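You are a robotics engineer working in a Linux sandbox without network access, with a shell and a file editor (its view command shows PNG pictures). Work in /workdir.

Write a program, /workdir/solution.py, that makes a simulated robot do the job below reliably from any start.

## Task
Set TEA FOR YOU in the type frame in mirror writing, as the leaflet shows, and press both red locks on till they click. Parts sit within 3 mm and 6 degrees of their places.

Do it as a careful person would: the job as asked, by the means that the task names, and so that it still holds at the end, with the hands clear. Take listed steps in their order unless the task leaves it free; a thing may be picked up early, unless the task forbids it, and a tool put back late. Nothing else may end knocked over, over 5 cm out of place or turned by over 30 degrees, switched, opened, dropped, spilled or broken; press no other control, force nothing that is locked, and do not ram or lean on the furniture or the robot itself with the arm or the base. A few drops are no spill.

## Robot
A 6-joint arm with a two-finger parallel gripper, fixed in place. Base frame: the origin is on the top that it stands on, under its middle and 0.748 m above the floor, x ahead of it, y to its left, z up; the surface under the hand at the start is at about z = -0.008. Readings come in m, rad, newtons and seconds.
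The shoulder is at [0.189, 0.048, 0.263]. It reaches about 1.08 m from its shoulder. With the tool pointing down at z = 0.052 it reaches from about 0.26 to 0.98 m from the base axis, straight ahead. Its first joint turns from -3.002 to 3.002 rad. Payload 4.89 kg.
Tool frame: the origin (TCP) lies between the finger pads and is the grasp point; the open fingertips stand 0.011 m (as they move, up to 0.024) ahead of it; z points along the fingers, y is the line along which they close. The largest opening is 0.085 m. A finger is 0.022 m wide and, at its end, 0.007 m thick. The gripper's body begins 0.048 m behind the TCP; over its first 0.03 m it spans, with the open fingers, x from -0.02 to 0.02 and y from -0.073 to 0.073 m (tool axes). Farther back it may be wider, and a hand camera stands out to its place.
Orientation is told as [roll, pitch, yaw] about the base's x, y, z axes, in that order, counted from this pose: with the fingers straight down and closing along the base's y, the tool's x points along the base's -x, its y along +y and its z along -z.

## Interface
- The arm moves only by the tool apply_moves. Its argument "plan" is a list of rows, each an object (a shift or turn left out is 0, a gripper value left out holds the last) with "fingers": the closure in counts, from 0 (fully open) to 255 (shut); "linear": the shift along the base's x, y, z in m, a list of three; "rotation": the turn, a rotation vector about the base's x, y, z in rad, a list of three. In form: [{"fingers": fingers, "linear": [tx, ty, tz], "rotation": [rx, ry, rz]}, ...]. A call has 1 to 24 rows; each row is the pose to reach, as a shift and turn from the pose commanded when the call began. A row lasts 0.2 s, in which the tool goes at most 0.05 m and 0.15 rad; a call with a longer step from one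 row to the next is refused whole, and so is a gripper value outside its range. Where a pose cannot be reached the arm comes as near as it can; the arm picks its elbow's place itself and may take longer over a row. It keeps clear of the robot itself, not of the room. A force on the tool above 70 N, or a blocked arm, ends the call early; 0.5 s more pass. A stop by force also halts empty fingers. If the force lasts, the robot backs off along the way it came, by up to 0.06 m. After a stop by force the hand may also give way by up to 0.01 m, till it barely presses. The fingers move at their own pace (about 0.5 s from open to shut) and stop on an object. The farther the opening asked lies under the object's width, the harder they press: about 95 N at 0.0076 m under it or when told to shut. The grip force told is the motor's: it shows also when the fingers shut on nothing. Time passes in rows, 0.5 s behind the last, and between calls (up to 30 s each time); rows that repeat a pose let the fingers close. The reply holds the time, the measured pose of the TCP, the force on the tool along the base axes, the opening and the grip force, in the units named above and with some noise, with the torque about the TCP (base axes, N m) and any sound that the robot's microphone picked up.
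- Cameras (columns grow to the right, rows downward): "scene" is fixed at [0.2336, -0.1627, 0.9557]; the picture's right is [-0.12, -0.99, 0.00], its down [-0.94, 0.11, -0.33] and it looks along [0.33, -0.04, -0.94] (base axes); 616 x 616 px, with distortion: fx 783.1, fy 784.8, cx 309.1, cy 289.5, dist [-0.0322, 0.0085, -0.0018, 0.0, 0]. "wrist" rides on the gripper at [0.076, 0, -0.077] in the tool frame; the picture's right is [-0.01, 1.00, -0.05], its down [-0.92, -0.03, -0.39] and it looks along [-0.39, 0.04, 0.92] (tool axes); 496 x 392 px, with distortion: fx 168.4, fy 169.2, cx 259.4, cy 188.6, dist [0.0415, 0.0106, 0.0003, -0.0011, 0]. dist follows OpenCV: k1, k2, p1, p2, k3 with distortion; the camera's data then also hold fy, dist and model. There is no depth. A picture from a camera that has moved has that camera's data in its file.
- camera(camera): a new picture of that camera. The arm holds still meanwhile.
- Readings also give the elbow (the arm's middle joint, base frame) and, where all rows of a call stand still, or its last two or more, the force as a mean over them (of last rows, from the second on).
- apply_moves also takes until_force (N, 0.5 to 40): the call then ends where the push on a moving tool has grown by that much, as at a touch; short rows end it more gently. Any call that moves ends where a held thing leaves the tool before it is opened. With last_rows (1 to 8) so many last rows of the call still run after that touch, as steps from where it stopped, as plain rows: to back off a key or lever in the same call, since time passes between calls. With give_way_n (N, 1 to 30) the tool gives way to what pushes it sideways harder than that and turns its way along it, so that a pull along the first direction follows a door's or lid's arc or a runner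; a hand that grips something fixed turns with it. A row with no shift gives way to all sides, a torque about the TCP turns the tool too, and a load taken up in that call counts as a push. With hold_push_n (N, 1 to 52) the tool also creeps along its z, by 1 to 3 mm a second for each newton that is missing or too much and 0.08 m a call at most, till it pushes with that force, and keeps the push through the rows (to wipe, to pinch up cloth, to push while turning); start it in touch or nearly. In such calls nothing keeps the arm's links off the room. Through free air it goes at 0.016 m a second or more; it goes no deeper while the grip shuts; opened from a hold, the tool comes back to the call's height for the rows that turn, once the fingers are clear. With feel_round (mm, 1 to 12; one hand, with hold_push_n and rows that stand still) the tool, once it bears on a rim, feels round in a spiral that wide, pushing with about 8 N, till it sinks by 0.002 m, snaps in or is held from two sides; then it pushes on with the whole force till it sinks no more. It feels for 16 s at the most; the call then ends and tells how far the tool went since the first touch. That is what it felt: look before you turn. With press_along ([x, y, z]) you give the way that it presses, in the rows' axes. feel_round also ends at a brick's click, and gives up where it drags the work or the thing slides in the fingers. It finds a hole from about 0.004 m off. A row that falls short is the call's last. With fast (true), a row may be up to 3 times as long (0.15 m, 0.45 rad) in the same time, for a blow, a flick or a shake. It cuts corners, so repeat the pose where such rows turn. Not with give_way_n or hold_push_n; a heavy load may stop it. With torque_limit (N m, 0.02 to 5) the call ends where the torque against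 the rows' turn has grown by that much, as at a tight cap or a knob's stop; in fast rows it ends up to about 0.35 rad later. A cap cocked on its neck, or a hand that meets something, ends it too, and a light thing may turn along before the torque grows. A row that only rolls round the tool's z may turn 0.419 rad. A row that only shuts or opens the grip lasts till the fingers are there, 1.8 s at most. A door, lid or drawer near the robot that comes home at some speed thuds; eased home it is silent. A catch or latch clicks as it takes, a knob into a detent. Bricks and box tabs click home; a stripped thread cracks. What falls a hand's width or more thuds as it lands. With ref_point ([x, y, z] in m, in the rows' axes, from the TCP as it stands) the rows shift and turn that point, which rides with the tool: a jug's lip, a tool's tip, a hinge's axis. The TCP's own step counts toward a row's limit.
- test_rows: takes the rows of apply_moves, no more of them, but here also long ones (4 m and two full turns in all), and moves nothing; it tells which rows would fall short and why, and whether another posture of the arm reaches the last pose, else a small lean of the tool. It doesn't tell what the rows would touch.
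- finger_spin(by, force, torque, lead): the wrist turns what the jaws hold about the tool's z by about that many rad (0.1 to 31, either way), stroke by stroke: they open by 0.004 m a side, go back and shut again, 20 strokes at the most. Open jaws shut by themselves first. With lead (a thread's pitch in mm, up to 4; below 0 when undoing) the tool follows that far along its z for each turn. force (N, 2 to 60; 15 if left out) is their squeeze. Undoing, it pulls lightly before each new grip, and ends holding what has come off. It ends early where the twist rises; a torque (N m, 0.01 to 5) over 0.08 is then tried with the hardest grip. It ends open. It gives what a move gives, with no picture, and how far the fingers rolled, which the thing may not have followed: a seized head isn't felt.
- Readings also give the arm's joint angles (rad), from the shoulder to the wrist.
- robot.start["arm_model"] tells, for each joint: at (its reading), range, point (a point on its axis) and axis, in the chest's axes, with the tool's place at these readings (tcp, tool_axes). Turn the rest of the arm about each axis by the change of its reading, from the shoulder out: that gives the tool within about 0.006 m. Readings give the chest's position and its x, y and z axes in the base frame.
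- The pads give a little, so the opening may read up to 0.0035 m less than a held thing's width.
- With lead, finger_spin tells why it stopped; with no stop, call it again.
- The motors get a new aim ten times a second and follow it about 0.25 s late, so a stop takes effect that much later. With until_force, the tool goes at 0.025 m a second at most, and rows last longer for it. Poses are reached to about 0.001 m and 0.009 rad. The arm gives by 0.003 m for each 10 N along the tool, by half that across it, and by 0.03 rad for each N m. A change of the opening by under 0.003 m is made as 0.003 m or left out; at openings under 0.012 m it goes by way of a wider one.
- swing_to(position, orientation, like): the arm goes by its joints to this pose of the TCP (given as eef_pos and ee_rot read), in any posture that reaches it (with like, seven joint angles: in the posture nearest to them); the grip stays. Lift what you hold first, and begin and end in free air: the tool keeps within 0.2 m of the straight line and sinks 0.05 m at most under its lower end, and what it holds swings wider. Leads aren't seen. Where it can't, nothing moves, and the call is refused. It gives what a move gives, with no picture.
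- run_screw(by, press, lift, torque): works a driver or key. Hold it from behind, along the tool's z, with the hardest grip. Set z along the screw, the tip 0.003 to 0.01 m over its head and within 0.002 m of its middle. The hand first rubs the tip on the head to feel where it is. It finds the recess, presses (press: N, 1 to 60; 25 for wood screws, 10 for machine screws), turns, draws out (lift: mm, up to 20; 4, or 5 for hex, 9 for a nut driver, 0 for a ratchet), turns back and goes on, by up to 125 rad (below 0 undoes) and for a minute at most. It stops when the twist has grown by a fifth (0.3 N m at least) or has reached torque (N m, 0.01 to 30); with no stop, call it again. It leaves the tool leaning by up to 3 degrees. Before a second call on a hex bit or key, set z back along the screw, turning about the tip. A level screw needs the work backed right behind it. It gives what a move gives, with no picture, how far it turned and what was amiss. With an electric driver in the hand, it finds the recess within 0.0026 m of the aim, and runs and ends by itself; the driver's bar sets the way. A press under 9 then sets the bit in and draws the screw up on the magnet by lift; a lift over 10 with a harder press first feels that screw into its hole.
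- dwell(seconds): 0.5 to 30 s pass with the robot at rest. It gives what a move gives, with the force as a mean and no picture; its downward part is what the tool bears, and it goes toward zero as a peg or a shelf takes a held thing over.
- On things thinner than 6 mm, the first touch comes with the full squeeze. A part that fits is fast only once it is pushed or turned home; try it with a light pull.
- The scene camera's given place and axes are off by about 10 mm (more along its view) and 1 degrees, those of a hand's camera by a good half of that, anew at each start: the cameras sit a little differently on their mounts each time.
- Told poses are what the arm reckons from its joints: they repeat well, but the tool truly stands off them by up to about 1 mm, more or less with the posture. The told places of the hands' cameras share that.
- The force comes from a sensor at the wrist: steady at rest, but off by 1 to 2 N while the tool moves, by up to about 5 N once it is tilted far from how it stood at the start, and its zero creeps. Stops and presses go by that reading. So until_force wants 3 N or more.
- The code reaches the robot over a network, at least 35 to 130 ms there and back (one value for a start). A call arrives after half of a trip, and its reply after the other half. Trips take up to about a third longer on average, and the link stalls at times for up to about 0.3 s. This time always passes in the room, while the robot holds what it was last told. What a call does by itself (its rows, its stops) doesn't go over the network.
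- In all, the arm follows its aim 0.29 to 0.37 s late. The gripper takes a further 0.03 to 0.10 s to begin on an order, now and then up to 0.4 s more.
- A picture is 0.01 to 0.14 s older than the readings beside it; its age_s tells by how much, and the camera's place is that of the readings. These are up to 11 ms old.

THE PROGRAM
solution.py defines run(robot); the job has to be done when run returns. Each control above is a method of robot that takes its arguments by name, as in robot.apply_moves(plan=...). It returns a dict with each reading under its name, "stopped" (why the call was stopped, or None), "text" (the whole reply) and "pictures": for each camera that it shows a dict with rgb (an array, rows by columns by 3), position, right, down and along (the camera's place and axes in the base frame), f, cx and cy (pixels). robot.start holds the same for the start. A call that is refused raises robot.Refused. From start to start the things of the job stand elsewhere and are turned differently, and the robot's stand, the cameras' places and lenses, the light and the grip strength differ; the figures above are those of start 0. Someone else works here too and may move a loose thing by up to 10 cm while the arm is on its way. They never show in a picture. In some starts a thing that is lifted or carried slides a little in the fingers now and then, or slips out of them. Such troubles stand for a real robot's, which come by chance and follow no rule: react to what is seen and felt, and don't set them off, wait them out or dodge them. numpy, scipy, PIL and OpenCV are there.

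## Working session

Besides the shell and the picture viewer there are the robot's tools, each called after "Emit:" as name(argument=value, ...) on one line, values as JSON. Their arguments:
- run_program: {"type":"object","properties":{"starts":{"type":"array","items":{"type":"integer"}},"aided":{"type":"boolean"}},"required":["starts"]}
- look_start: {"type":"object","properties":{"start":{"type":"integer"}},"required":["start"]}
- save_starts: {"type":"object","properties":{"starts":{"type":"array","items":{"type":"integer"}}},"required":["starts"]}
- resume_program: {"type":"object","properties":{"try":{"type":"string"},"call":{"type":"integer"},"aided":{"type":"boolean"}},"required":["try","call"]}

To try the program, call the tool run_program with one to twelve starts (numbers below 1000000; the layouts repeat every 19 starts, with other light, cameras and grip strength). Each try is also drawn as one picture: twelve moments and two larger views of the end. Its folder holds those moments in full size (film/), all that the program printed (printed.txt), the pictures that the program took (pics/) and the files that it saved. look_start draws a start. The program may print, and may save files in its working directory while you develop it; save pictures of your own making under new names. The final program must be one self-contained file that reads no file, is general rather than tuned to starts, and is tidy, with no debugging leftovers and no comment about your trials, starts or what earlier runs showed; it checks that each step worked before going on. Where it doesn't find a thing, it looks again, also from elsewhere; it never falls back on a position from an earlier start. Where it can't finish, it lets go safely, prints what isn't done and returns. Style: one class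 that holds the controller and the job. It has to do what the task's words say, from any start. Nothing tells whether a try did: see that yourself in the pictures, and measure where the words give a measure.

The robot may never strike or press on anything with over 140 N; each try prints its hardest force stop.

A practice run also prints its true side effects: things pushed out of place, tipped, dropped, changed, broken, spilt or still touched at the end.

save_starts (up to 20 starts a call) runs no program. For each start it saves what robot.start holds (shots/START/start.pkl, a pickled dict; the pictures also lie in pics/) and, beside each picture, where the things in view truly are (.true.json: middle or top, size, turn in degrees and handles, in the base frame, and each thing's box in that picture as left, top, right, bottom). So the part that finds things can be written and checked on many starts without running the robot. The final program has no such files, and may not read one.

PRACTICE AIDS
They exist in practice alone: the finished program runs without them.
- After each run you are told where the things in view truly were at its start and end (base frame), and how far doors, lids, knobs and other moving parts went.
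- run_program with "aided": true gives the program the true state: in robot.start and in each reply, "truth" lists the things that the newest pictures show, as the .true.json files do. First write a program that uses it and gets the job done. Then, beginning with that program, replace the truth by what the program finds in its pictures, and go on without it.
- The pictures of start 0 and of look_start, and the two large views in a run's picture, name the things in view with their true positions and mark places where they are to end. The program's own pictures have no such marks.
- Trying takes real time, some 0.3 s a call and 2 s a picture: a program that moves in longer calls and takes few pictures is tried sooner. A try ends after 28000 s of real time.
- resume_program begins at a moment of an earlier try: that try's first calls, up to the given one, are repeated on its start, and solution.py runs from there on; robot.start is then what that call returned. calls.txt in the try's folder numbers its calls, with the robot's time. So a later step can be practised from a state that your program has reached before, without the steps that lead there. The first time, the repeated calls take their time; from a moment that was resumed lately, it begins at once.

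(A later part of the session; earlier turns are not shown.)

Emit:
run_program(starts=[2,25,34,3,4,9,35,18], aided=true)

```text
start 2: the program ran to its end; ended at 67 s after 75 calls; force stops 0; side effects: none; picture: runs/013_start2/film.png
truly, at the start (base frame, m): leaf block middle [0.208, -0.778, 0.02], turned 14.0 degrees; letter a block middle [0.001, -0.815, 0.02], turned 48.0 degrees; letter e block middle [0.076, -0.509, 0.02], turned -36.0 degrees; letter t block middle [0.08, -0.857, 0.02], turned -70.0 degrees; leaf block middle [0.261, -0.745, 0.02], turned 73.0 degrees; letter u block middle [-0.034, -0.637, 0.009], turned -119.0 degrees; letter o block middle [0.247, -0.275, 0.02], turned 142.0 degrees; letter y block middle [0.289, -0.546, 0.02], turned 174.0 degrees; space block middle [0.159, -0.679, 0.017], turned -12.0 degrees; letter r block middle [0.09, -0.737, 0.02], turned 32.0 degrees; letter o block middle [0.183, -0.356, 0.02], turned 176.0 degrees; letter f block middle [0.095, -0.475, 0.02], turned -117.0 degrees; red lock middle [0.338, -0.473, 0.016], turned 128.0 degrees; red lock middle [0.295, -0.449, 0.016], turned -139.0 degrees
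truly, at the end (base frame, m): leaf block middle [0.208, -0.778, 0.02], turned 14.0 degrees; letter a block middle [0.001, -0.815, 0.02], turned 48.0 degrees; letter e block middle [0.076, -0.509, 0.02], turned -36.0 degrees; letter t block middle [0.08, -0.857, 0.02], turned -70.0 degrees; leaf block middle [0.261, -0.745, 0.02], turned 73.0 degrees; letter u block middle [-0.034, -0.637, 0.009], turned -119.0 degrees; letter o block middle [0.247, -0.275, 0.02], turned 142.0 degrees; letter y block middle [0.289, -0.546, 0.02], turned 174.0 degrees; space block middle [0.159, -0.679, 0.017], turned -12.0 degrees; letter r block middle [0.09, -0.737, 0.02], turned 32.0 degrees; letter o block middle [0.183, -0.356, 0.02], turned 176.0 degrees; letter f block middle [0.095, -0.475, 0.02], turned -117.0 degrees; red lock middle [0.338, -0.473, 0.016], turned 128.0 degrees; red lock middle [0.295, -0.449, 0.016], turned -139.0 degrees; letter l block middle [0.141, -0.284, 0.02], turned -104.0 degrees; type frame middle [0.156, -0.563, 0.016], turned -104.0 degrees
cpu 1.5 pics 17 calib 7 tests 23 mount [ 1.7  3.4 -0.8  5.3 -2.1  5.1] unit 0.9627

start 25: the program ran to its end; ended at 66 s after 73 calls; force stops 0; side effects: none; picture: runs/013_start25/film.png
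truly, at the start (base frame, m): leaf block middle [0.446, -0.593, 0.017], turned 160.0 degrees; letter a block middle [0.466, -0.652, 0.017], turned 10.0 degrees; letter e block middle [0.249, -0.384, 0.017], turned -142.0 degrees; letter t block middle [0.439, -0.258, 0.017], turned 65.0 degrees; leaf block middle [0.295, -0.225, 0.017], turned 18.0 degrees; letter u block middle [0.267, -0.672, 0.017], turned 6.0 degrees; letter o block middle [0.424, -0.515, 0.017], turned 131.0 degrees; letter y block middle [0.415, -0.376, 0.017], turned 119.0 degrees; space block middle [0.374, -0.196, 0.014], turned 123.0 degrees; letter r block middle [0.148, -0.313, 0.005], turned -58.0 degrees; letter o block middle [0.448, -0.315, 0.017], turned 97.0 degrees; letter f block middle [0.262, -0.282, 0.017], turned -61.0 degrees; red lock middle [0.432, -0.154, 0.013], turned 72.0 degrees; red lock middle [0.406, -0.105, 0.013], turned 112.0 degrees; type frame middle [0.342, -0.418, 0.013], turned -78.0 degrees; teal project board middle [0.362, -0.414, 0.0], turned -78.0 degrees
truly, at the end (base frame, m): leaf block middle [0.446, -0.593, 0.017], turned 160.0 degrees; letter a block middle [0.466, -0.652, 0.017], turned 10.0 degrees; letter e block middle [0.249, -0.384, 0.017], turned -142.0 degrees; letter t block middle [0.439, -0.258, 0.017], turned 65.0 degrees; leaf block middle [0.295, -0.225, 0.017], turned 18.0 degrees; letter u block middle [0.267, -0.672, 0.017], turned 6.0 degrees; letter o block middle [0.424, -0.515, 0.017], turned 131.0 degrees; letter y block middle [0.415, -0.376, 0.017], turned 119.0 degrees; space block middle [0.374, -0.196, 0.014], turned 123.0 degrees; letter r block middle [0.148, -0.313, 0.005], turned -58.0 degrees; letter o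 block middle [0.448, -0.315, 0.017], turned 97.0 degrees; letter f block middle [0.262, -0.282, 0.017], turned -61.0 degrees; red lock middle [0.432, -0.154, 0.013], turned 72.0 degrees; red lock middle [0.406, -0.105, 0.013], turned 112.0 degrees; letter l block middle [0.203, -0.171, 0.017], turned -78.0 degrees; type frame middle [0.342, -0.418, 0.013], turned -78.0 degrees
cpu 1.5 pics 17 calib 7 tests 20 mount [  2.    2.4  -5.2 -10.4   9.8 -11. ] unit 0.9435

start 34: the program ran to its end; ended at 64 s after 73 calls; force stops 0; side effects: none; picture: runs/013_start34/film.png
truly, at the start (base frame, m): leaf block middle [0.228, 0.749, 0.022], turned -10.0 degrees; letter a block middle [0.277, 0.38, 0.008], turned -178.0 degrees; letter e block middle [0.029, 0.523, 0.022], turned 14.0 degrees; letter t block middle [0.362, 0.749, 0.022], turned -107.0 degrees; leaf block middle [0.153, 0.687, 0.022], turned -25.0 degrees; letter u block middle [0.423, 0.528, 0.011], turned -80.0 degrees; letter o block middle [0.343, 0.461, 0.008], turned 79.0 degrees; letter y block middle [0.192, 0.357, 0.022], turned -22.0 degrees; letter r block middle [0.312, 0.713, 0.022], turned -136.0 degrees; letter o block middle [0.106, 0.404, 0.022], turned 2.0 degrees; letter f block middle [0.062, 0.593, 0.022], turned -2.0 degrees; red lock middle [0.089, 0.631, 0.018], turned 141.0 degrees; red lock middle [0.137, 0.605, 0.018], turned -19.0 degrees; letter p block middle [0.386, 0.622, 0.022], turned 53.0 degrees; type frame middle [0.186, 0.537, 0.018], turned 45.0 degrees; teal project board middle [0.173, 0.551, 0.005], turned 45.0 degrees
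truly, at the end (base frame, m): letter a block middle [0.277, 0.38, 0.008], turned -178.0 degrees; letter e block middle [0.029, 0.523, 0.022], turned 14.0 degrees; letter t block middle [0.362, 0.749, 0.022], turned -107.0 degrees; letter u block middle [0.423, 0.528, 0.011], turned -80.0 degrees; letter o block middle [0.343, 0.461, 0.008], turned 79.0 degrees; letter y block middle [0.192, 0.357, 0.022], turned -22.0 degrees; space block middle [-0.032, 0.381, 0.019], turned 19.0 degrees; letter r block middle [0.312, 0.713, 0.022], turned -136.0 degrees; letter o block middle [0.106, 0.404, 0.022], turned 2.0 degrees; letter f block middle [0.062, 0.593, 0.022], turned -2.0 degrees; red lock middle [0.089, 0.631, 0.018], turned 141.0 degrees; letter l block middle [0.058, 0.294, 0.022], turned 45.0 degrees; type frame middle [0.186, 0.537, 0.018], turned 45.0 degrees; teal project board middle [0.173, 0.551, 0.005], turned 45.0 degrees; letter p block middle [0.386, 0.622, 0.022], turned 53.0 degrees
cpu 1.5 pics 17 calib 7 tests 20 mount [-2.   4.8  3.9 -0.8  0.2  2.6] unit 0.9491

start 3: the program ran to its end; ended at 70 s after 73 calls; force stops 0; side effects: none; picture: runs/013_start3/film.png
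truly, at the start (base frame, m): leaf block middle [0.223, 0.696, 0.019], turned 120.0 degrees; letter a block middle [0.4, 0.441, 0.007], turned 5.0 degrees; letter e block middle [0.001, 0.293, 0.019], turned 49.0 degrees; letter t block middle [0.031, 0.558, 0.019], turned 161.0 degrees; leaf block middle [0.066, 0.418, 0.019], turned 146.0 degrees; letter u block middle [0.161, 0.593, 0.019], turned -137.0 degrees; letter o block middle [0.234, 0.286, 0.007], turned 2.0 degrees; letter y block middle [0.377, 0.729, 0.019], turned 140.0 degrees; space block middle [0.303, 0.569, 0.016], turned 125.0 degrees; letter r block middle [0.514, 0.596, 0.007], turned 22.0 degrees; letter o block middle [0.298, 0.463, 0.019], turned 88.0 degrees; letter f block middle [-0.01, 0.485, 0.019], turned 35.0 degrees; red lock middle [0.095, 0.366, 0.015], turned 15.0 degrees; red lock middle [0.158, 0.641, 0.015], turned -22.0 degrees; leaflet middle [0.018, 0.734, 0.129], turned 45.0 degrees; type frame middle [0.209, 0.507, 0.015], turned 44.0 degrees
truly, at the end (base frame, m): leaf block middle [0.223, 0.696, 0.019], turned 120.0 degrees; letter a block middle [0.4, 0.441, 0.007], turned 5.0 degrees; letter e block middle [0.001, 0.293, 0.019], turned 49.0 degrees; letter t block middle [0.031, 0.558, 0.019], turned 161.0 degrees; leaf block middle [0.066, 0.418, 0.019], turned 146.0 degrees; letter o block middle [0.234, 0.286, 0.007], turned 2.0 degrees; letter y block middle [0.377, 0.729, 0.019], turned 140.0 degrees; space block middle [0.303, 0.569, 0.016], turned 125.0 degrees; letter r block middle [0.514, 0.596, 0.007], turned 22.0 degrees; letter o block middle [0.298, 0.463, 0.019], turned 88.0 degrees; letter f block middle [-0.01, 0.485, 0.019], turned 35.0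 degrees; red lock middle [0.095, 0.366, 0.015], turned 15.0 degrees; red lock middle [0.158, 0.641, 0.015], turned -22.0 degrees; letter l block middle [0.075, 0.269, 0.019], turned 44.0 degrees; type frame middle [0.209, 0.507, 0.015], turned 44.0 degrees; teal project board middle [0.196, 0.52, 0.002], turned 44.0 degrees
cpu 1.5 pics 17 calib 7 tests 20 mount [ 4.   2.5  3.7 -2.4  4.7 -1.8] unit 0.9279

start 4: the program ran to its end; ended at 68 s after 73 calls; force stops 0; side effects: none; picture: runs/013_start4/film.png
truly, at the start (base frame, m): leaf block middle [0.651, -0.388, 0.021], turned 124.0 degrees; letter a block middle [0.363, -0.203, 0.021], turned 82.0 degrees; letter e block middle [0.384, -0.35, 0.021], turned -105.0 degrees; letter t block middle [0.615, -0.436, 0.021], turned 180.0 degrees; leaf block middle [0.38, -0.094, 0.021], turned -99.0 degrees; letter u block middle [0.44, -0.075, 0.021], turned -142.0 degrees; letter o block middle [0.362, -0.44, 0.01], turned 129.0 degrees; letter y block middle [0.618, -0.316, 0.021], turned -155.0 degrees; space block middle [0.535, -0.13, 0.019], turned -167.0 degrees; letter r block middle [0.426, -0.579, 0.01], turned 38.0 degrees; letter o block middle [0.377, -0.011, 0.021], turned 79.0 degrees; letter f block middle [0.515, -0.517, 0.021], turned -64.0 degrees; red lock middle [0.403, -0.177, 0.018], turned 128.0 degrees; red lock middle [0.486, -0.108, 0.018], turned -97.0 degrees; leaflet middle [0.682, -0.133, 0.131], turned -57.0 degrees
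truly, at the end (base frame, m): leaf block middle [0.651, -0.388, 0.021], turned 124.0 degrees; letter a block middle [0.363, -0.203, 0.021], turned 82.0 degrees; letter e block middle [0.384, -0.35, 0.021], turned -105.0 degrees; letter t block middle [0.615, -0.436, 0.021], turned 180.0 degrees; leaf block middle [0.38, -0.094, 0.021], turned -99.0 degrees; letter u block middle [0.44, -0.075, 0.021], turned -142.0 degrees; letter o block middle [0.362, -0.44, 0.01], turned 129.0 degrees; letter y block middle [0.618, -0.316, 0.021], turned -155.0 degrees; space block middle [0.535, -0.13, 0.019], turned -167.0 degrees; letter r block middle [0.426, -0.579, 0.01], turned 38.0 degrees; letter o block middle [0.377, -0.011, 0.021], turned 79.0 degrees; letter f block middle [0.515, -0.517, 0.021], turned -64.0 degrees; red lock middle [0.403, -0.177, 0.018], turned 128.0 degrees; red lock middle [0.486, -0.108, 0.018], turned -97.0 degrees; letter l block middle [0.23, -0.111, 0.021], turned -57.0 degrees; type frame middle [0.439, -0.289, 0.018], turned -57.0 degrees
cpu 1.5 pics 17 calib 7 tests 20 mount [ -3.9  -0.7   0.6   4.5 -11.3  -5.2] unit 0.9703

start 9: the program ran to its end; ended at 69 s after 73 calls; force stops 0; side effects: none; picture: runs/013_start9/film.png
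truly, at the start (base frame, m): leaf block middle [0.415, -0.618, 0.013], turned -124.0 degrees; letter a block middle [0.176, -0.324, 0.001], turned 103.0 degrees; letter e block middle [0.257, -0.408, 0.013], turned -179.0 degrees; letter t block middle [0.562, -0.457, 0.013], turned 162.0 degrees; leaf block middle [0.357, -0.26, 0.013], turned 5.0 degrees; letter u block middle [0.264, -0.644, 0.001], turned 91.0 degrees; letter o block middle [0.525, -0.621, 0.013], turned -80.0 degrees; letter y block middle [0.504, -0.332, 0.013], turned 108.0 degrees; space block middle [0.288, -0.433, 0.01], turned 123.0 degrees; letter r block middle [0.488, -0.592, 0.013], turned -125.0 degrees; letter o block middle [0.451, -0.31, 0.013], turned 151.0 degrees; letter f block middle [0.387, -0.151, 0.013], turned -135.0 degrees; red lock middle [0.502, -0.264, 0.009], turned 132.0 degrees; red lock middle [0.525, -0.551, 0.009], turned -119.0 degrees; leaflet middle [0.66, -0.329, 0.123], turned -77.0 degrees
truly, at the end (base frame, m): leaf block middle [0.415, -0.618, 0.013], turned -124.0 degrees; letter a block middle [0.176, -0.324, 0.001], turned 103.0 degrees; letter e block middle [0.257, -0.408, 0.013], turned -179.0 degrees; letter t block middle [0.562, -0.457, 0.013], turned 162.0 degrees; leaf block middle [0.357, -0.26, 0.013], turned 5.0 degrees; letter u block middle [0.264, -0.644, 0.001], turned 91.0 degrees; letter o block middle [0.525, -0.621, 0.013], turned -80.0 degrees; letter y block middle [0.504, -0.332, 0.013], turned 108.0 degrees; space block middle [0.288, -0.433, 0.01], turned 123.0 degrees; letter r block middle [0.488, -0.592, 0.013], turned -125.0 degrees; letter o block middle [0.451, -0.31, 0.013], turned 151.0 degrees; letter f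 block middle [0.387, -0.151, 0.013], turned -135.0 degrees; red lock middle [0.502, -0.264, 0.009], turned 132.0 degrees; red lock middle [0.525, -0.551, 0.009], turned -119.0 degrees; letter l block middle [0.238, -0.152, 0.013], turned -77.0 degrees; type frame middle [0.379, -0.395, 0.009], turned -77.0 degrees
cpu 1.5 pics 17 calib 7 tests 20 mount [ -1.1   0.2  -1.5 -10.1  -0.2  10.4] unit 0.9497

start 35: the program ran to its end; ended at 67 s after 72 calls; force stops 0; side effects: none; picture: runs/013_start35/film.png
truly, at the start (base frame, m): leaf block middle [0.552, -0.389, 0.021], turned 28.0 degrees; letter a block middle [0.247, -0.443, 0.009], turned 147.0 degrees; letter e block middle [0.475, -0.275, 0.021], turned 9.0 degrees; letter t block middle [0.589, -0.502, 0.021], turned -17.0 degrees; leaf block middle [0.395, -0.264, 0.021], turned 116.0 degrees; letter u block middle [0.505, -0.477, 0.021], turned 149.0 degrees; letter o block middle [0.338, -0.503, 0.021], turned 128.0 degrees; letter y block middle [0.459, -0.622, 0.021], turned 46.0 degrees; space block middle [0.293, -0.321, 0.018], turned -149.0 degrees; letter r block middle [0.274, -0.395, 0.021], turned 102.0 degrees; letter o block middle [0.343, -0.163, 0.021], turned -11.0 degrees; letter f block middle [0.356, -0.27, 0.021], turned -166.0 degrees; red lock middle [0.438, -0.517, 0.017], turned 76.0 degrees; red lock middle [0.419, -0.598, 0.017], turned -45.0 degrees; letter p block middle [0.37, -0.617, 0.021], turned -69.0 degrees
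truly, at the end (base frame, m): leaf block middle [0.552, -0.389, 0.021], turned 28.0 degrees; letter a block middle [0.247, -0.443, 0.009], turned 147.0 degrees; letter e block middle [0.475, -0.275, 0.021], turned 9.0 degrees; letter t block middle [0.589, -0.502, 0.021], turned -17.0 degrees; leaf block middle [0.395, -0.264, 0.021], turned 116.0 degrees; letter u block middle [0.505, -0.477, 0.021], turned 149.0 degrees; letter o block middle [0.338, -0.503, 0.021], turned 128.0 degrees; letter y block middle [0.459, -0.622, 0.021], turned 46.0 degrees; space block middle [0.293, -0.321, 0.018], turned -149.0 degrees; letter r block middle [0.274, -0.395, 0.021], turned 102.0 degrees; letter o block middle [0.343, -0.163, 0.021], turned -11.0 degrees; letter f block middle [0.356, -0.27, 0.021], turned -166.0 degrees; red lock middle [0.438, -0.517, 0.017], turned 76.0 degrees; red lock middle [0.419, -0.598, 0.017], turned -45.0 degrees; letter l block middle [0.26, -0.157, 0.021], turned -77.0 degrees; type frame middle [0.402, -0.399, 0.017], turned -77.0 degrees
cpu 1.5 pics 17 calib 7 tests 20 mount [ 1.3 -8.4 -8.2 -8.6 17.8 -6. ] unit 0.9746

start 18: the program ran to its end; ended at 69 s after 73 calls; force stops 0; side effects: none; picture: runs/013_start18/film.png
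truly, at the start (base frame, m): leaf block middle [0.31, -0.681, 0.022], turned 18.0 degrees; letter a block middle [0.146, -0.471, 0.022], turned -35.0 degrees; letter e block middle [0.414, -0.617, 0.022], turned -150.0 degrees; letter t block middle [0.311, -0.177, 0.022], turned 142.0 degrees; leaf block middle [0.345, -0.551, 0.022], turned -13.0 degrees; letter o block middle [0.4, -0.304, 0.022], turned -175.0 degrees; letter y block middle [0.345, -0.741, 0.022], turned -71.0 degrees; space block middle [0.383, -0.678, 0.019], turned -146.0 degrees; letter r block middle [0.101, -0.701, 0.01], turned -156.0 degrees; letter o block middle [0.177, -0.323, 0.022], turned -51.0 degrees; letter f block middle [0.416, -0.4, 0.022], turned 99.0 degrees; red lock middle [0.27, -0.616, 0.018], turned -143.0 degrees; red lock middle [0.371, -0.381, 0.018], turned 172.0 degrees; leaflet middle [0.55, -0.463, 0.131], turned -89.0 degrees
truly, at the end (base frame, m): leaf block middle [0.31, -0.681, 0.022], turned 18.0 degrees; letter a block middle [0.146, -0.471, 0.022], turned -35.0 degrees; letter t block middle [0.311, -0.177, 0.022], turned 142.0 degrees; letter o block middle [0.4, -0.304, 0.022], turned -175.0 degrees; letter r block middle [0.101, -0.701, 0.01], turned -156.0 degrees; letter o block middle [0.177, -0.323, 0.022], turned -51.0 degrees; letter f block middle [0.416, -0.4, 0.022], turned 99.0 degrees; red lock middle [0.27, -0.616, 0.018], turned -143.0 degrees; red lock middle [0.371, -0.381, 0.018], turned 172.0 degrees; letter l block middle [0.166, -0.229, 0.022], turned -89.0 degrees; type frame middle [0.253, -0.501, 0.018], turned -89.0 degrees; teal project board middle [0.273, -0.501, 0.004], turned -89.0 degrees
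cpu 1.5 pics 17 calib 7 tests 20 mount [  3.5  -2.    7.6 -10.1  -8.   -1.4] unit 0.962
```

```bash
cd /workdir && cat dev/build.sh && wc -l src/* && cat src/a_head.py
```

```text
cd /workdir; cat src/a_head.py src/b_arm.py src/c_eye.py src/d_parts.py src/e_job.py > dev/core.py; cp dev/core.py solution.py
[ -n "$1" ] && cat dev/$1.py >> solution.py; python3 -m py_compile solution.py
  208 src/a_head.py
  178 src/b_arm.py
  294 src/c_eye.py
    0 src/d_parts.py
   13 src/e_job.py
  693 total
"""Sets TEA FOR YOU in a type frame, in mirror writing, and presses both red locks on.

The wrist camera is calibrated on the frame and then surveys the table. Each part is looked at
from close by, stood up or moved into the open if need be, felt into its channel and checked there.
"""
from itertools import product
from types import SimpleNamespace

import cv2
import numpy as np
from scipy import ndimage
from scipy.spatial.transform import Rotation

MM = 0.001
UP = np.array([0.0, 0.0, 1.0])
FINGERS_DOWN = np.diag([-1.0, 1.0, -1.0])
FULL_GAP = 0.0852

# The kit in its own units (about a millimetre each); the true unit is measured on the frame.
# Axes: x along a row toward the pegs, y away from the label, z out of the printing face.
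FRAME = np.array([178.0, 98.0, 16.0])
CHANNEL = np.array([145.0, 25.0, 8.0])
LABEL = (0.0, -41.7, 50.4, 8.6)
PEG_X = 64.0
LETTER = (18.0, 24.0, 22.0)
SIZES = {"leaf": (36.3, 24.0, 22.0), "space": (18.0, 24.0, 18.0), "lock": (16.0, 24.0, 20.9)}
RELIEF = 1.5

# The leaflet's rows: their y in the frame and their blocks from left to right.
ROWS = ((22.5, ("leaf", "A", "E", "T", "leaf")),
        (-22.5, ("U", "O", "Y", "space", "R", "O", "F")))

# The surroundings, in metres and radians.
BOARD_THICKNESS = 0.0116
LEAFLET_WIDTH, LEAFLET_LENGTH, LEAFLET_LEAN = 0.42, 0.297, 0.47


def turn(vector):
    """The matrix of a rotation vector."""
    return cv2.Rodrigues(np.asarray(vector, float))[0]


def turn_between(first, second):
    """The rotation vector that takes one set of axes to another."""
    return Rotation.from_matrix(second @ first.T).as_rotvec()


def wrap(angle):
    return (angle + np.pi) % (2 * np.pi) - np.pi


def heading(vector):
    return np.arctan2(vector[1], vector[0])


def length(vectors):
    return np.linalg.norm(vectors, axis=-1)


def tool_axes(pose):
    """A pose is (x, y, z, yaw, tilt); a positive tilt about the closing line lifts the camera."""
    return turn(UP * pose[3]) @ turn([0.0, pose[4], 0.0]) @ FINGERS_DOWN


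def shifted(pose, shift):
    return np.r_[pose[:3] + shift, pose[3:]]


def fingertip(gap):
    """How far the fingertips stand ahead of the TCP: the fingers swing on an arc."""
    return 0.0243 - 0.057 + np.sqrt(0.057 ** 2 - (gap / 2 - 0.0055) ** 2)


def box(centre, axes, size, **more):
    return SimpleNamespace(centre=np.array(centre, float), axes=axes, size=np.array(size, float),
                           **more)


def changed(record, **changes):
    return SimpleNamespace(**{**vars(record), **changes})


def box_points(body, spacing=np.inf):
    """Points on the surface of a box; by default its corners."""
    counts = np.maximum(np.ceil(body.size / spacing), 1).astype(int) + 1
    grid = np.stack(np.meshgrid(*[np.linspace(-0.5, 0.5, n) for n in counts]), -1).reshape(-1, 3)
    return body.centre + (grid[np.abs(grid).max(1) > 0.499] * body.size) @ body.axes.T


def box_distance(body, points):
    """The distance of points from a box, negative inside."""
    beyond = np.abs((points - body.centre) @ body.axes) - body.size / 2
    return length(np.maximum(beyond, 0)) + np.minimum(beyond.max(-1), 0)


def box_edges(size, spacing):
    """Samples of a box's edges: point, direction and the normals of the two faces that meet."""
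    unit, samples = np.eye(3), []
    for along, one, other in product(range(3), (-1, 1), (-1, 1)):
        first, second = one * unit[along - 1], other * unit[along - 2]
        for share in np.linspace(-0.38, 0.38, max(3, round(size[along] / spacing))):
            point = ((first + second) / 2 + share * unit[along]) * size
            samples.append((point, unit[along], first, second))
    return np.array(samples)


def rectangle_edges(x, y, width, depth, z, spacing):
    """Edge samples, as of a box, of a rectangle that faces up."""
    samples = box_edges(np.array([width, depth, 0.0]), spacing)
    samples = samples[samples[:, 2:, 2].max(1) > 0.5]
    samples[:, 0] += (x, y, z)
    samples[:, 2:] = UP
    return samples


def plane_grid(centre, axes, size, step):
    """A grid of points in a plane; columns follow the first of the axes, rows the second."""
    across, along = (np.arange(-round(s / 2 / step), round(s / 2 / step) + 1) * step
                     for s in size[:2])
    return centre + across[None, :, None] * axes[:, 0] + along[:, None, None] * axes[:, 1]


def sample(image, pixels):
    """An image's values at an array of pixel positions; zero outside."""
    rows = pixels.reshape(-1, pixels.shape[-2], 2).astype(np.float32)
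    values = cv2.remap(image, rows, None, cv2.INTER_LINEAR)
    return values.reshape(pixels.shape[:-1] + image.shape[2:])


def solve(residuals, start, steps, soft=np.inf, rounds=3):
    """Gauss-Newton; residuals beyond `soft` count less, `steps` are the difference steps."""
    x = np.array(start, float)
    for _ in range(rounds):
        now = residuals(x)
        slopes = np.column_stack([residuals(x + step) - now for step in np.diag(steps)])
        weighted = slopes / (1 + (now / soft) ** 2)[:, None]
        x -= steps * np.linalg.solve(weighted.T @ slopes + 1e-9 * np.eye(len(x)), weighted.T @ now)
    return x


def draw_glyphs():
    """The printing faces as seen from outside (mirrored), ink = 1, at half a unit a pixel."""
    def bar(x0, x1, y0, y1):
        return [(x0, y0), (x1, y0), (x1, y1), (x0, y1)]

    def arc(x, y, rx, ry, first=0, last=360):
        angles = np.radians(np.linspace(first, last, 40))
        return list(zip(x + rx * np.cos(angles), y + ry * np.sin(angles)))

    def both_sides(half):
        return half + [(-x, y) for x, y in reversed(half)]

    def blade(x):
        angles = np.linspace(0, 2 * np.pi, 40)
        bulge = 3.9 * np.sign(np.sin(angles)) * np.abs(np.sin(angles)) ** 1.6
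        return np.c_[6.8 * np.cos(angles), bulge] @ turn(UP * 0.41)[:2, :2] + (x, 0)

    stem, head, foot = bar(3.3, 6.7, -9.5, 9.5), bar(-6, 6.7, 6.1, 9.5), bar(-6, 6.7, -9.5, -6.1)
    waist = bar(-4, 6.7, -1.7, 1.7)
    bowl = arc(-0.7, 3.7, 5.8, 5.8, 90, 270) + [(6.7, -2.1), (6.7, 9.5)]
    eye = arc(-0.7, 3.7, 2.45, 2.45, 90, 270) + [(3.3, 1.25), (3.3, 6.15)]
    inked_and_cut = {
        "A": ([both_sides([(1.4, 9.5), (7.2, -9.5), (4, -9.5), (2.7, -5.6)])],
              [[(0, 2.6), (1.55, -2.1), (-1.55, -2.1)]]),
        "E": ([stem, head, waist, foot], []),
        "F": ([stem, head, waist], []),
        "L": ([stem, foot], []),
        "O": ([arc(0, 0, 7, 9.55)], [arc(0, 0, 3.6, 6.2)]),
        "P": ([stem, bowl], [eye]),
        "R": ([stem, bowl, [(-6.8, -9.5), (-3.1, -9.5), (1.4, -1.5), (-2.3, -1.5)]], [eye]),
        "T": ([bar(-6.9, 6.9, 6.1, 9.5), bar(-1.7, 1.7, -9.5, 9.5)], []),
        "U": ([arc(0, -3.2, 6.8, 6.3, 180, 360) + [(6.8, 9.5), (-6.8, 9.5)]],
              [arc(0, -3.2, 3.4, 3, 180, 360) + [(3.4, 10), (-3.4, 10)]]),
        "Y": ([both_sides([(0, 3), (3.6, 9.5), (7.5, 9.5), (1.7, -0.7), (1.7, -9.5)])], []),
        "leaf": ([blade(-9.5), blade(9.5), arc(0, 0, 2.3, 2.3)], []),
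    }
    glyphs = {}
    for name, layers in inked_and_cut.items():
        shape = np.array([69, 33] if name == "leaf" else [33, 43])
        canvas = np.zeros(shape[::-1] * 8, np.float32)
        for value, outlines in zip((1.0, 0.0), layers):
            for outline in outlines:
                corners = np.round(np.array(outline) * 16 + shape * 4 - 0.5).astype(np.int32)
                cv2.fillPoly(canvas, [corners], value)
        small = cv2.resize(canvas, None, fx=1 / 8, fy=1 / 8, interpolation=cv2.INTER_AREA)
        glyphs[name] = cv2.GaussianBlur(small, (0, 0), 1.1)
    return glyphs


class Typesetter:
    """The arm's controller, its sight and the job."""

    def __init__(self, robot):
        self.robot = robot
        self.reply = robot.start
        self.aim, self.aim_axes = self.measured()
        self.mount_error = np.zeros(6)
        wrist = robot.start["pictures"]["wrist"]
        self.camera_place = (np.array(wrist["position"]) - self.aim) @ self.aim_axes
        self.glyphs = draw_glyphs()
        self.unit = 0.96 * MM
        self.frame = self.board = self.leaflet = None
        self.board_z = 0.005
        self.loose = []
        self.slots = []
        self.held = None
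        self.clicks = 0
```

```bash
cd /workdir && cat src/b_arm.py
```

```text
    # ------------------------------------------------------------------ the arm

    def measured(self):
        """The TCP's place and the tool's axes, as last read."""
        axes = Rotation.from_euler("xyz", self.reply["ee_rot"]).as_matrix() @ FINGERS_DOWN
        return np.array(self.reply["eef_pos"], float), axes

    @staticmethod
    def first_joint(pose):
        """The angle of the first joint at a pose."""
        wrist = pose[:2] - 0.242 * tool_axes(pose)[:2, 2] - (0.06, 0.0)
        return heading(wrist) - np.arcsin(min(1.0, 0.134 / length(wrist)))

    def pose_at(self, place, yaw, tilt=0.0):
        """A pose with its yaw counted so that the last joint stays within its range."""
        middle = self.first_joint(np.r_[place, yaw, tilt])
        return np.r_[place, middle + wrap(yaw - middle), tilt]

    def pose(self):
        """The commanded pose."""
        yaw = heading(self.aim_axes[:, 1]) - np.pi / 2
        return self.pose_at(self.aim, yaw, np.arcsin(self.aim_axes[2, 0]))

    def row(self, pose):
        return {"linear": (pose[:3] - self.aim).tolist(),
                "rotation": turn_between(self.aim_axes, tool_axes(pose)).tolist()}

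    def send(self, rows, gap=None, **options):
        """Runs rows and listens for clicks; tells whether they all ran."""
        if gap is not None:
            counts = int(np.clip(round(255 * (1 - gap / FULL_GAP)), 0, 255))
            rows = [dict(row, fingers=counts) for row in rows]
        self.reply = self.robot.apply_moves(plan=rows, **options)
        self.clicks += any(word in str(self.reply.get("heard")) for word in ("snap", "click"))
        return not self.reply["stopped"] and "out of reach" not in self.reply["text"]

    @staticmethod
    def steps_along(way, step):
        """Cuts a way through several poses into steps short enough for rows."""
        poses = []
        for first, last in zip(way, way[1:]):
            change = last - first
            count = int(np.ceil(max(length(change[:3]) / step, length(change[3:]) / 0.135)))
            poses += [first + change * (n + 1) / count for n in range(count)]
        return poses or [way[-1]]

    def move(self, way, gap=None, step=0.04, **options):
        """Goes through the poses of a way; tells whether it got to the end."""
        poses = self.steps_along([self.pose(), *way], step)
        for first in range(0, len(poses), 24):
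            batch = poses[first:first + 24]
            arrived = self.send([self.row(pose) for pose in batch], gap, **options)
            place, axes = self.measured()
            if arrived:
                # The commanded pose is not told: a share of each miss keeps its tally true.
                goal, goal_axes = batch[-1][:3], tool_axes(batch[-1])
                share = 0.2 if length(place - goal) < 2 * MM else 0.8
                self.aim = goal + share * (place - goal)
                self.aim_axes = turn(share * turn_between(goal_axes, axes)) @ goal_axes
            else:
                self.aim, self.aim_axes = place, axes
                return False
        return True

    def shift(self, by, **options):
        return self.move([shifted(self.pose(), by)], **options)

    def set_gap(self, gap):
        """Opens or shuts the fingers; gives the opening that they reach."""
        self.send([{}] * 2, gap)
        return self.reply["finger_gap"]

    def push(self, force, **options):
        """Pushes along the fingers with a force, feeling round if asked to."""
        self.send([{}] * 6, hold_push_n=force, **options)
        self.aim, self.aim_axes = self.measured()

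    def hand(self, gap):
        """The hand as boxes in the tool's axes, the finger pads first."""
        inner, tip = gap / 2, fingertip(gap)
        fingers = [(0.011, inner, inner + 0.0075, tip - 0.038, tip),
                   (0.008, inner, inner + 0.012, tip - 0.038, tip - 0.013),
                   (0.018, inner, inner + 0.032, tip - 0.06, tip - 0.038),
                   (0.02, 0.008, 0.073, -0.09, tip - 0.056)]
        boxes = [((0, side * (y0 + y1) / 2, (z0 + z1) / 2), (2 * x, y1 - y0, z1 - z0))
                 for (x, y0, y1, z0, z1), side in product(fingers, (-1, 1))]
        boxes += [((0, 0, -0.075), (0.04, 0.08, 0.054)),
                  ((0, 0, -0.15), (0.08, 0.086, 0.1)),
                  ((-0.043, 0, -0.106), (0.026, 0.04, 0.042)),
                  (self.camera_place + (0.003, 0, -0.021), (0.042, 0.04, 0.04))]
        return [box(centre, np.eye(3), size) for centre, size in boxes]

    def wrist_joints(self, pose):
        """Points along the wrist and the end of the forearm, which are 0.1 m thick."""
        along, angle = tool_axes(pose)[:, 2], self.first_joint(pose)
        side = np.array([-np.sin(angle), np.cos(angle), 0.0])
        outward = np.cross(along, side) / length(np.cross(along, side))
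        third = pose[:3] - 0.242 * along
        second = third - 0.1 * outward
        first = second - 0.127 * side
        return np.array([third - 0.015 * along, (third + second) / 2, second - 0.015 * outward,
                         (second + first) / 2, first - 0.015 * side,
                         first + 0.05 * UP - 0.06 * np.cross(side, UP)])

    def clearance(self, poses, gap, things=()):
        """How near the hand and wrist come to the table, the leaflet, the walls or the things."""
        hand = np.vstack([box_points(body, 0.005 if n < 4 else 0.012)
                          for n, body in enumerate(self.hand(gap))])
        points = np.vstack([pose[:3] + hand @ tool_axes(pose).T for pose in poses])
        joints = np.vstack([self.wrist_joints(pose) for pose in poses])
        spare = np.r_[np.tile(np.where(hand[:, 2] < -0.03, 0.004, 0.0), len(poses)),
                      np.full(len(joints), 0.055)]
        points = np.vstack([points, joints])
        gaps = [points[:, 2] - self.surface_under(points) - spare + 0.002]
        if self.leaflet:
            local = (points - self.board.centre) @ self.board.axes
            gaps += [box_distance(self.leaflet, points) - spare - 0.006,
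                     self.board.size[1] / 2 + 0.22 - local[:, 1] - spare,
                     self.board.size[0] / 2 + 0.25 - np.abs(local[:, 0]) - spare]
        low = points[:, 2] - spare < self.board_z + 0.06
        if low.any():
            gaps += [box_distance(thing, points[low]) - spare[low] for thing in things]
        return min(values.min() for values in gaps)

    def surface_under(self, points):
        """The height of the board, or beside it of the table."""
        if self.board is None:
            return np.full(points.shape[:-1], self.board_z)
        local = np.abs((points - self.board.centre) @ self.board.axes)[..., :2]
        beside = (local > self.board.size[:2] / 2 + 0.003).any(-1)
        return self.board_z - BOARD_THICKNESS * beside

    def in_reach(self, way):
        """Asks the robot whether the arm can follow a way without meeting itself."""
        try:
            return "would fall short" not in self.robot.test_rows(plan=[*map(self.row, way)])["text"]
        except self.robot.Refused:
            return False

    def route(self, goal, before=(), after=()):
        """A way to a pose, round the base and over everything; None if there is none.

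        `before` and `after` are poses that the arm has to pass first and to reach afterwards.
        """
        start = before[-1] if len(before) else self.pose()
        if length(goal[:2] - start[:2]) < 0.012 and length(goal[3:] - start[3:]) < 0.3:
            return [goal] if self.in_reach([*before, goal, *after]) else None
        ends = np.array([np.r_[length(pose[:2]), heading(pose), pose[2:]] for pose in (start, goal)])
        for height, bulge, upright in ((0.08, 0.0, 0.0), (0.13, 0.04, 1.0), (0.22, 0.1, 1.0)):
            way = []
            for share in np.linspace(0, 1, 7):
                radius, angle, z, yaw, tilt = ends[0] + share * (ends[1] - ends[0])
                midway = min(1.0, 3 * share, 3 * (1 - share))
                radius += midway * min(bulge, max(0.0, 0.55 - radius))
                way.append(np.array([radius * np.cos(angle), radius * np.sin(angle),
                                     max(z, self.board_z + height), yaw,
                                     tilt * (1 - upright * midway)]))
            way = self.clear_of_leaflet(way)
            if way and self.in_reach([*before, *way, goal, *after]):
                return [*way, goal]
        return None

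    def clear_of_leaflet(self, way):
        """Draws the middle of a way toward the front until the hand passes the leaflet."""
        if self.leaflet is None:
            return way
        for distance in (0.0, 0.04, 0.08, 0.12):
            drawn = [way[0], *(shifted(pose, -distance * self.board.axes[:, 1]) for pose in way),
                     way[-1]] if distance else way
            if self.clearance(self.steps_along(drawn, 0.05)[::2], 0.06) > 0:
                return drawn
        return None

    def travel(self, goal, gap=None):
        """Goes to a pose in free air, if there is a way."""
        way = self.clearance([goal], FULL_GAP if gap is None else gap) > 0 and self.route(goal)
        return bool(way) and self.move(way, gap)
```

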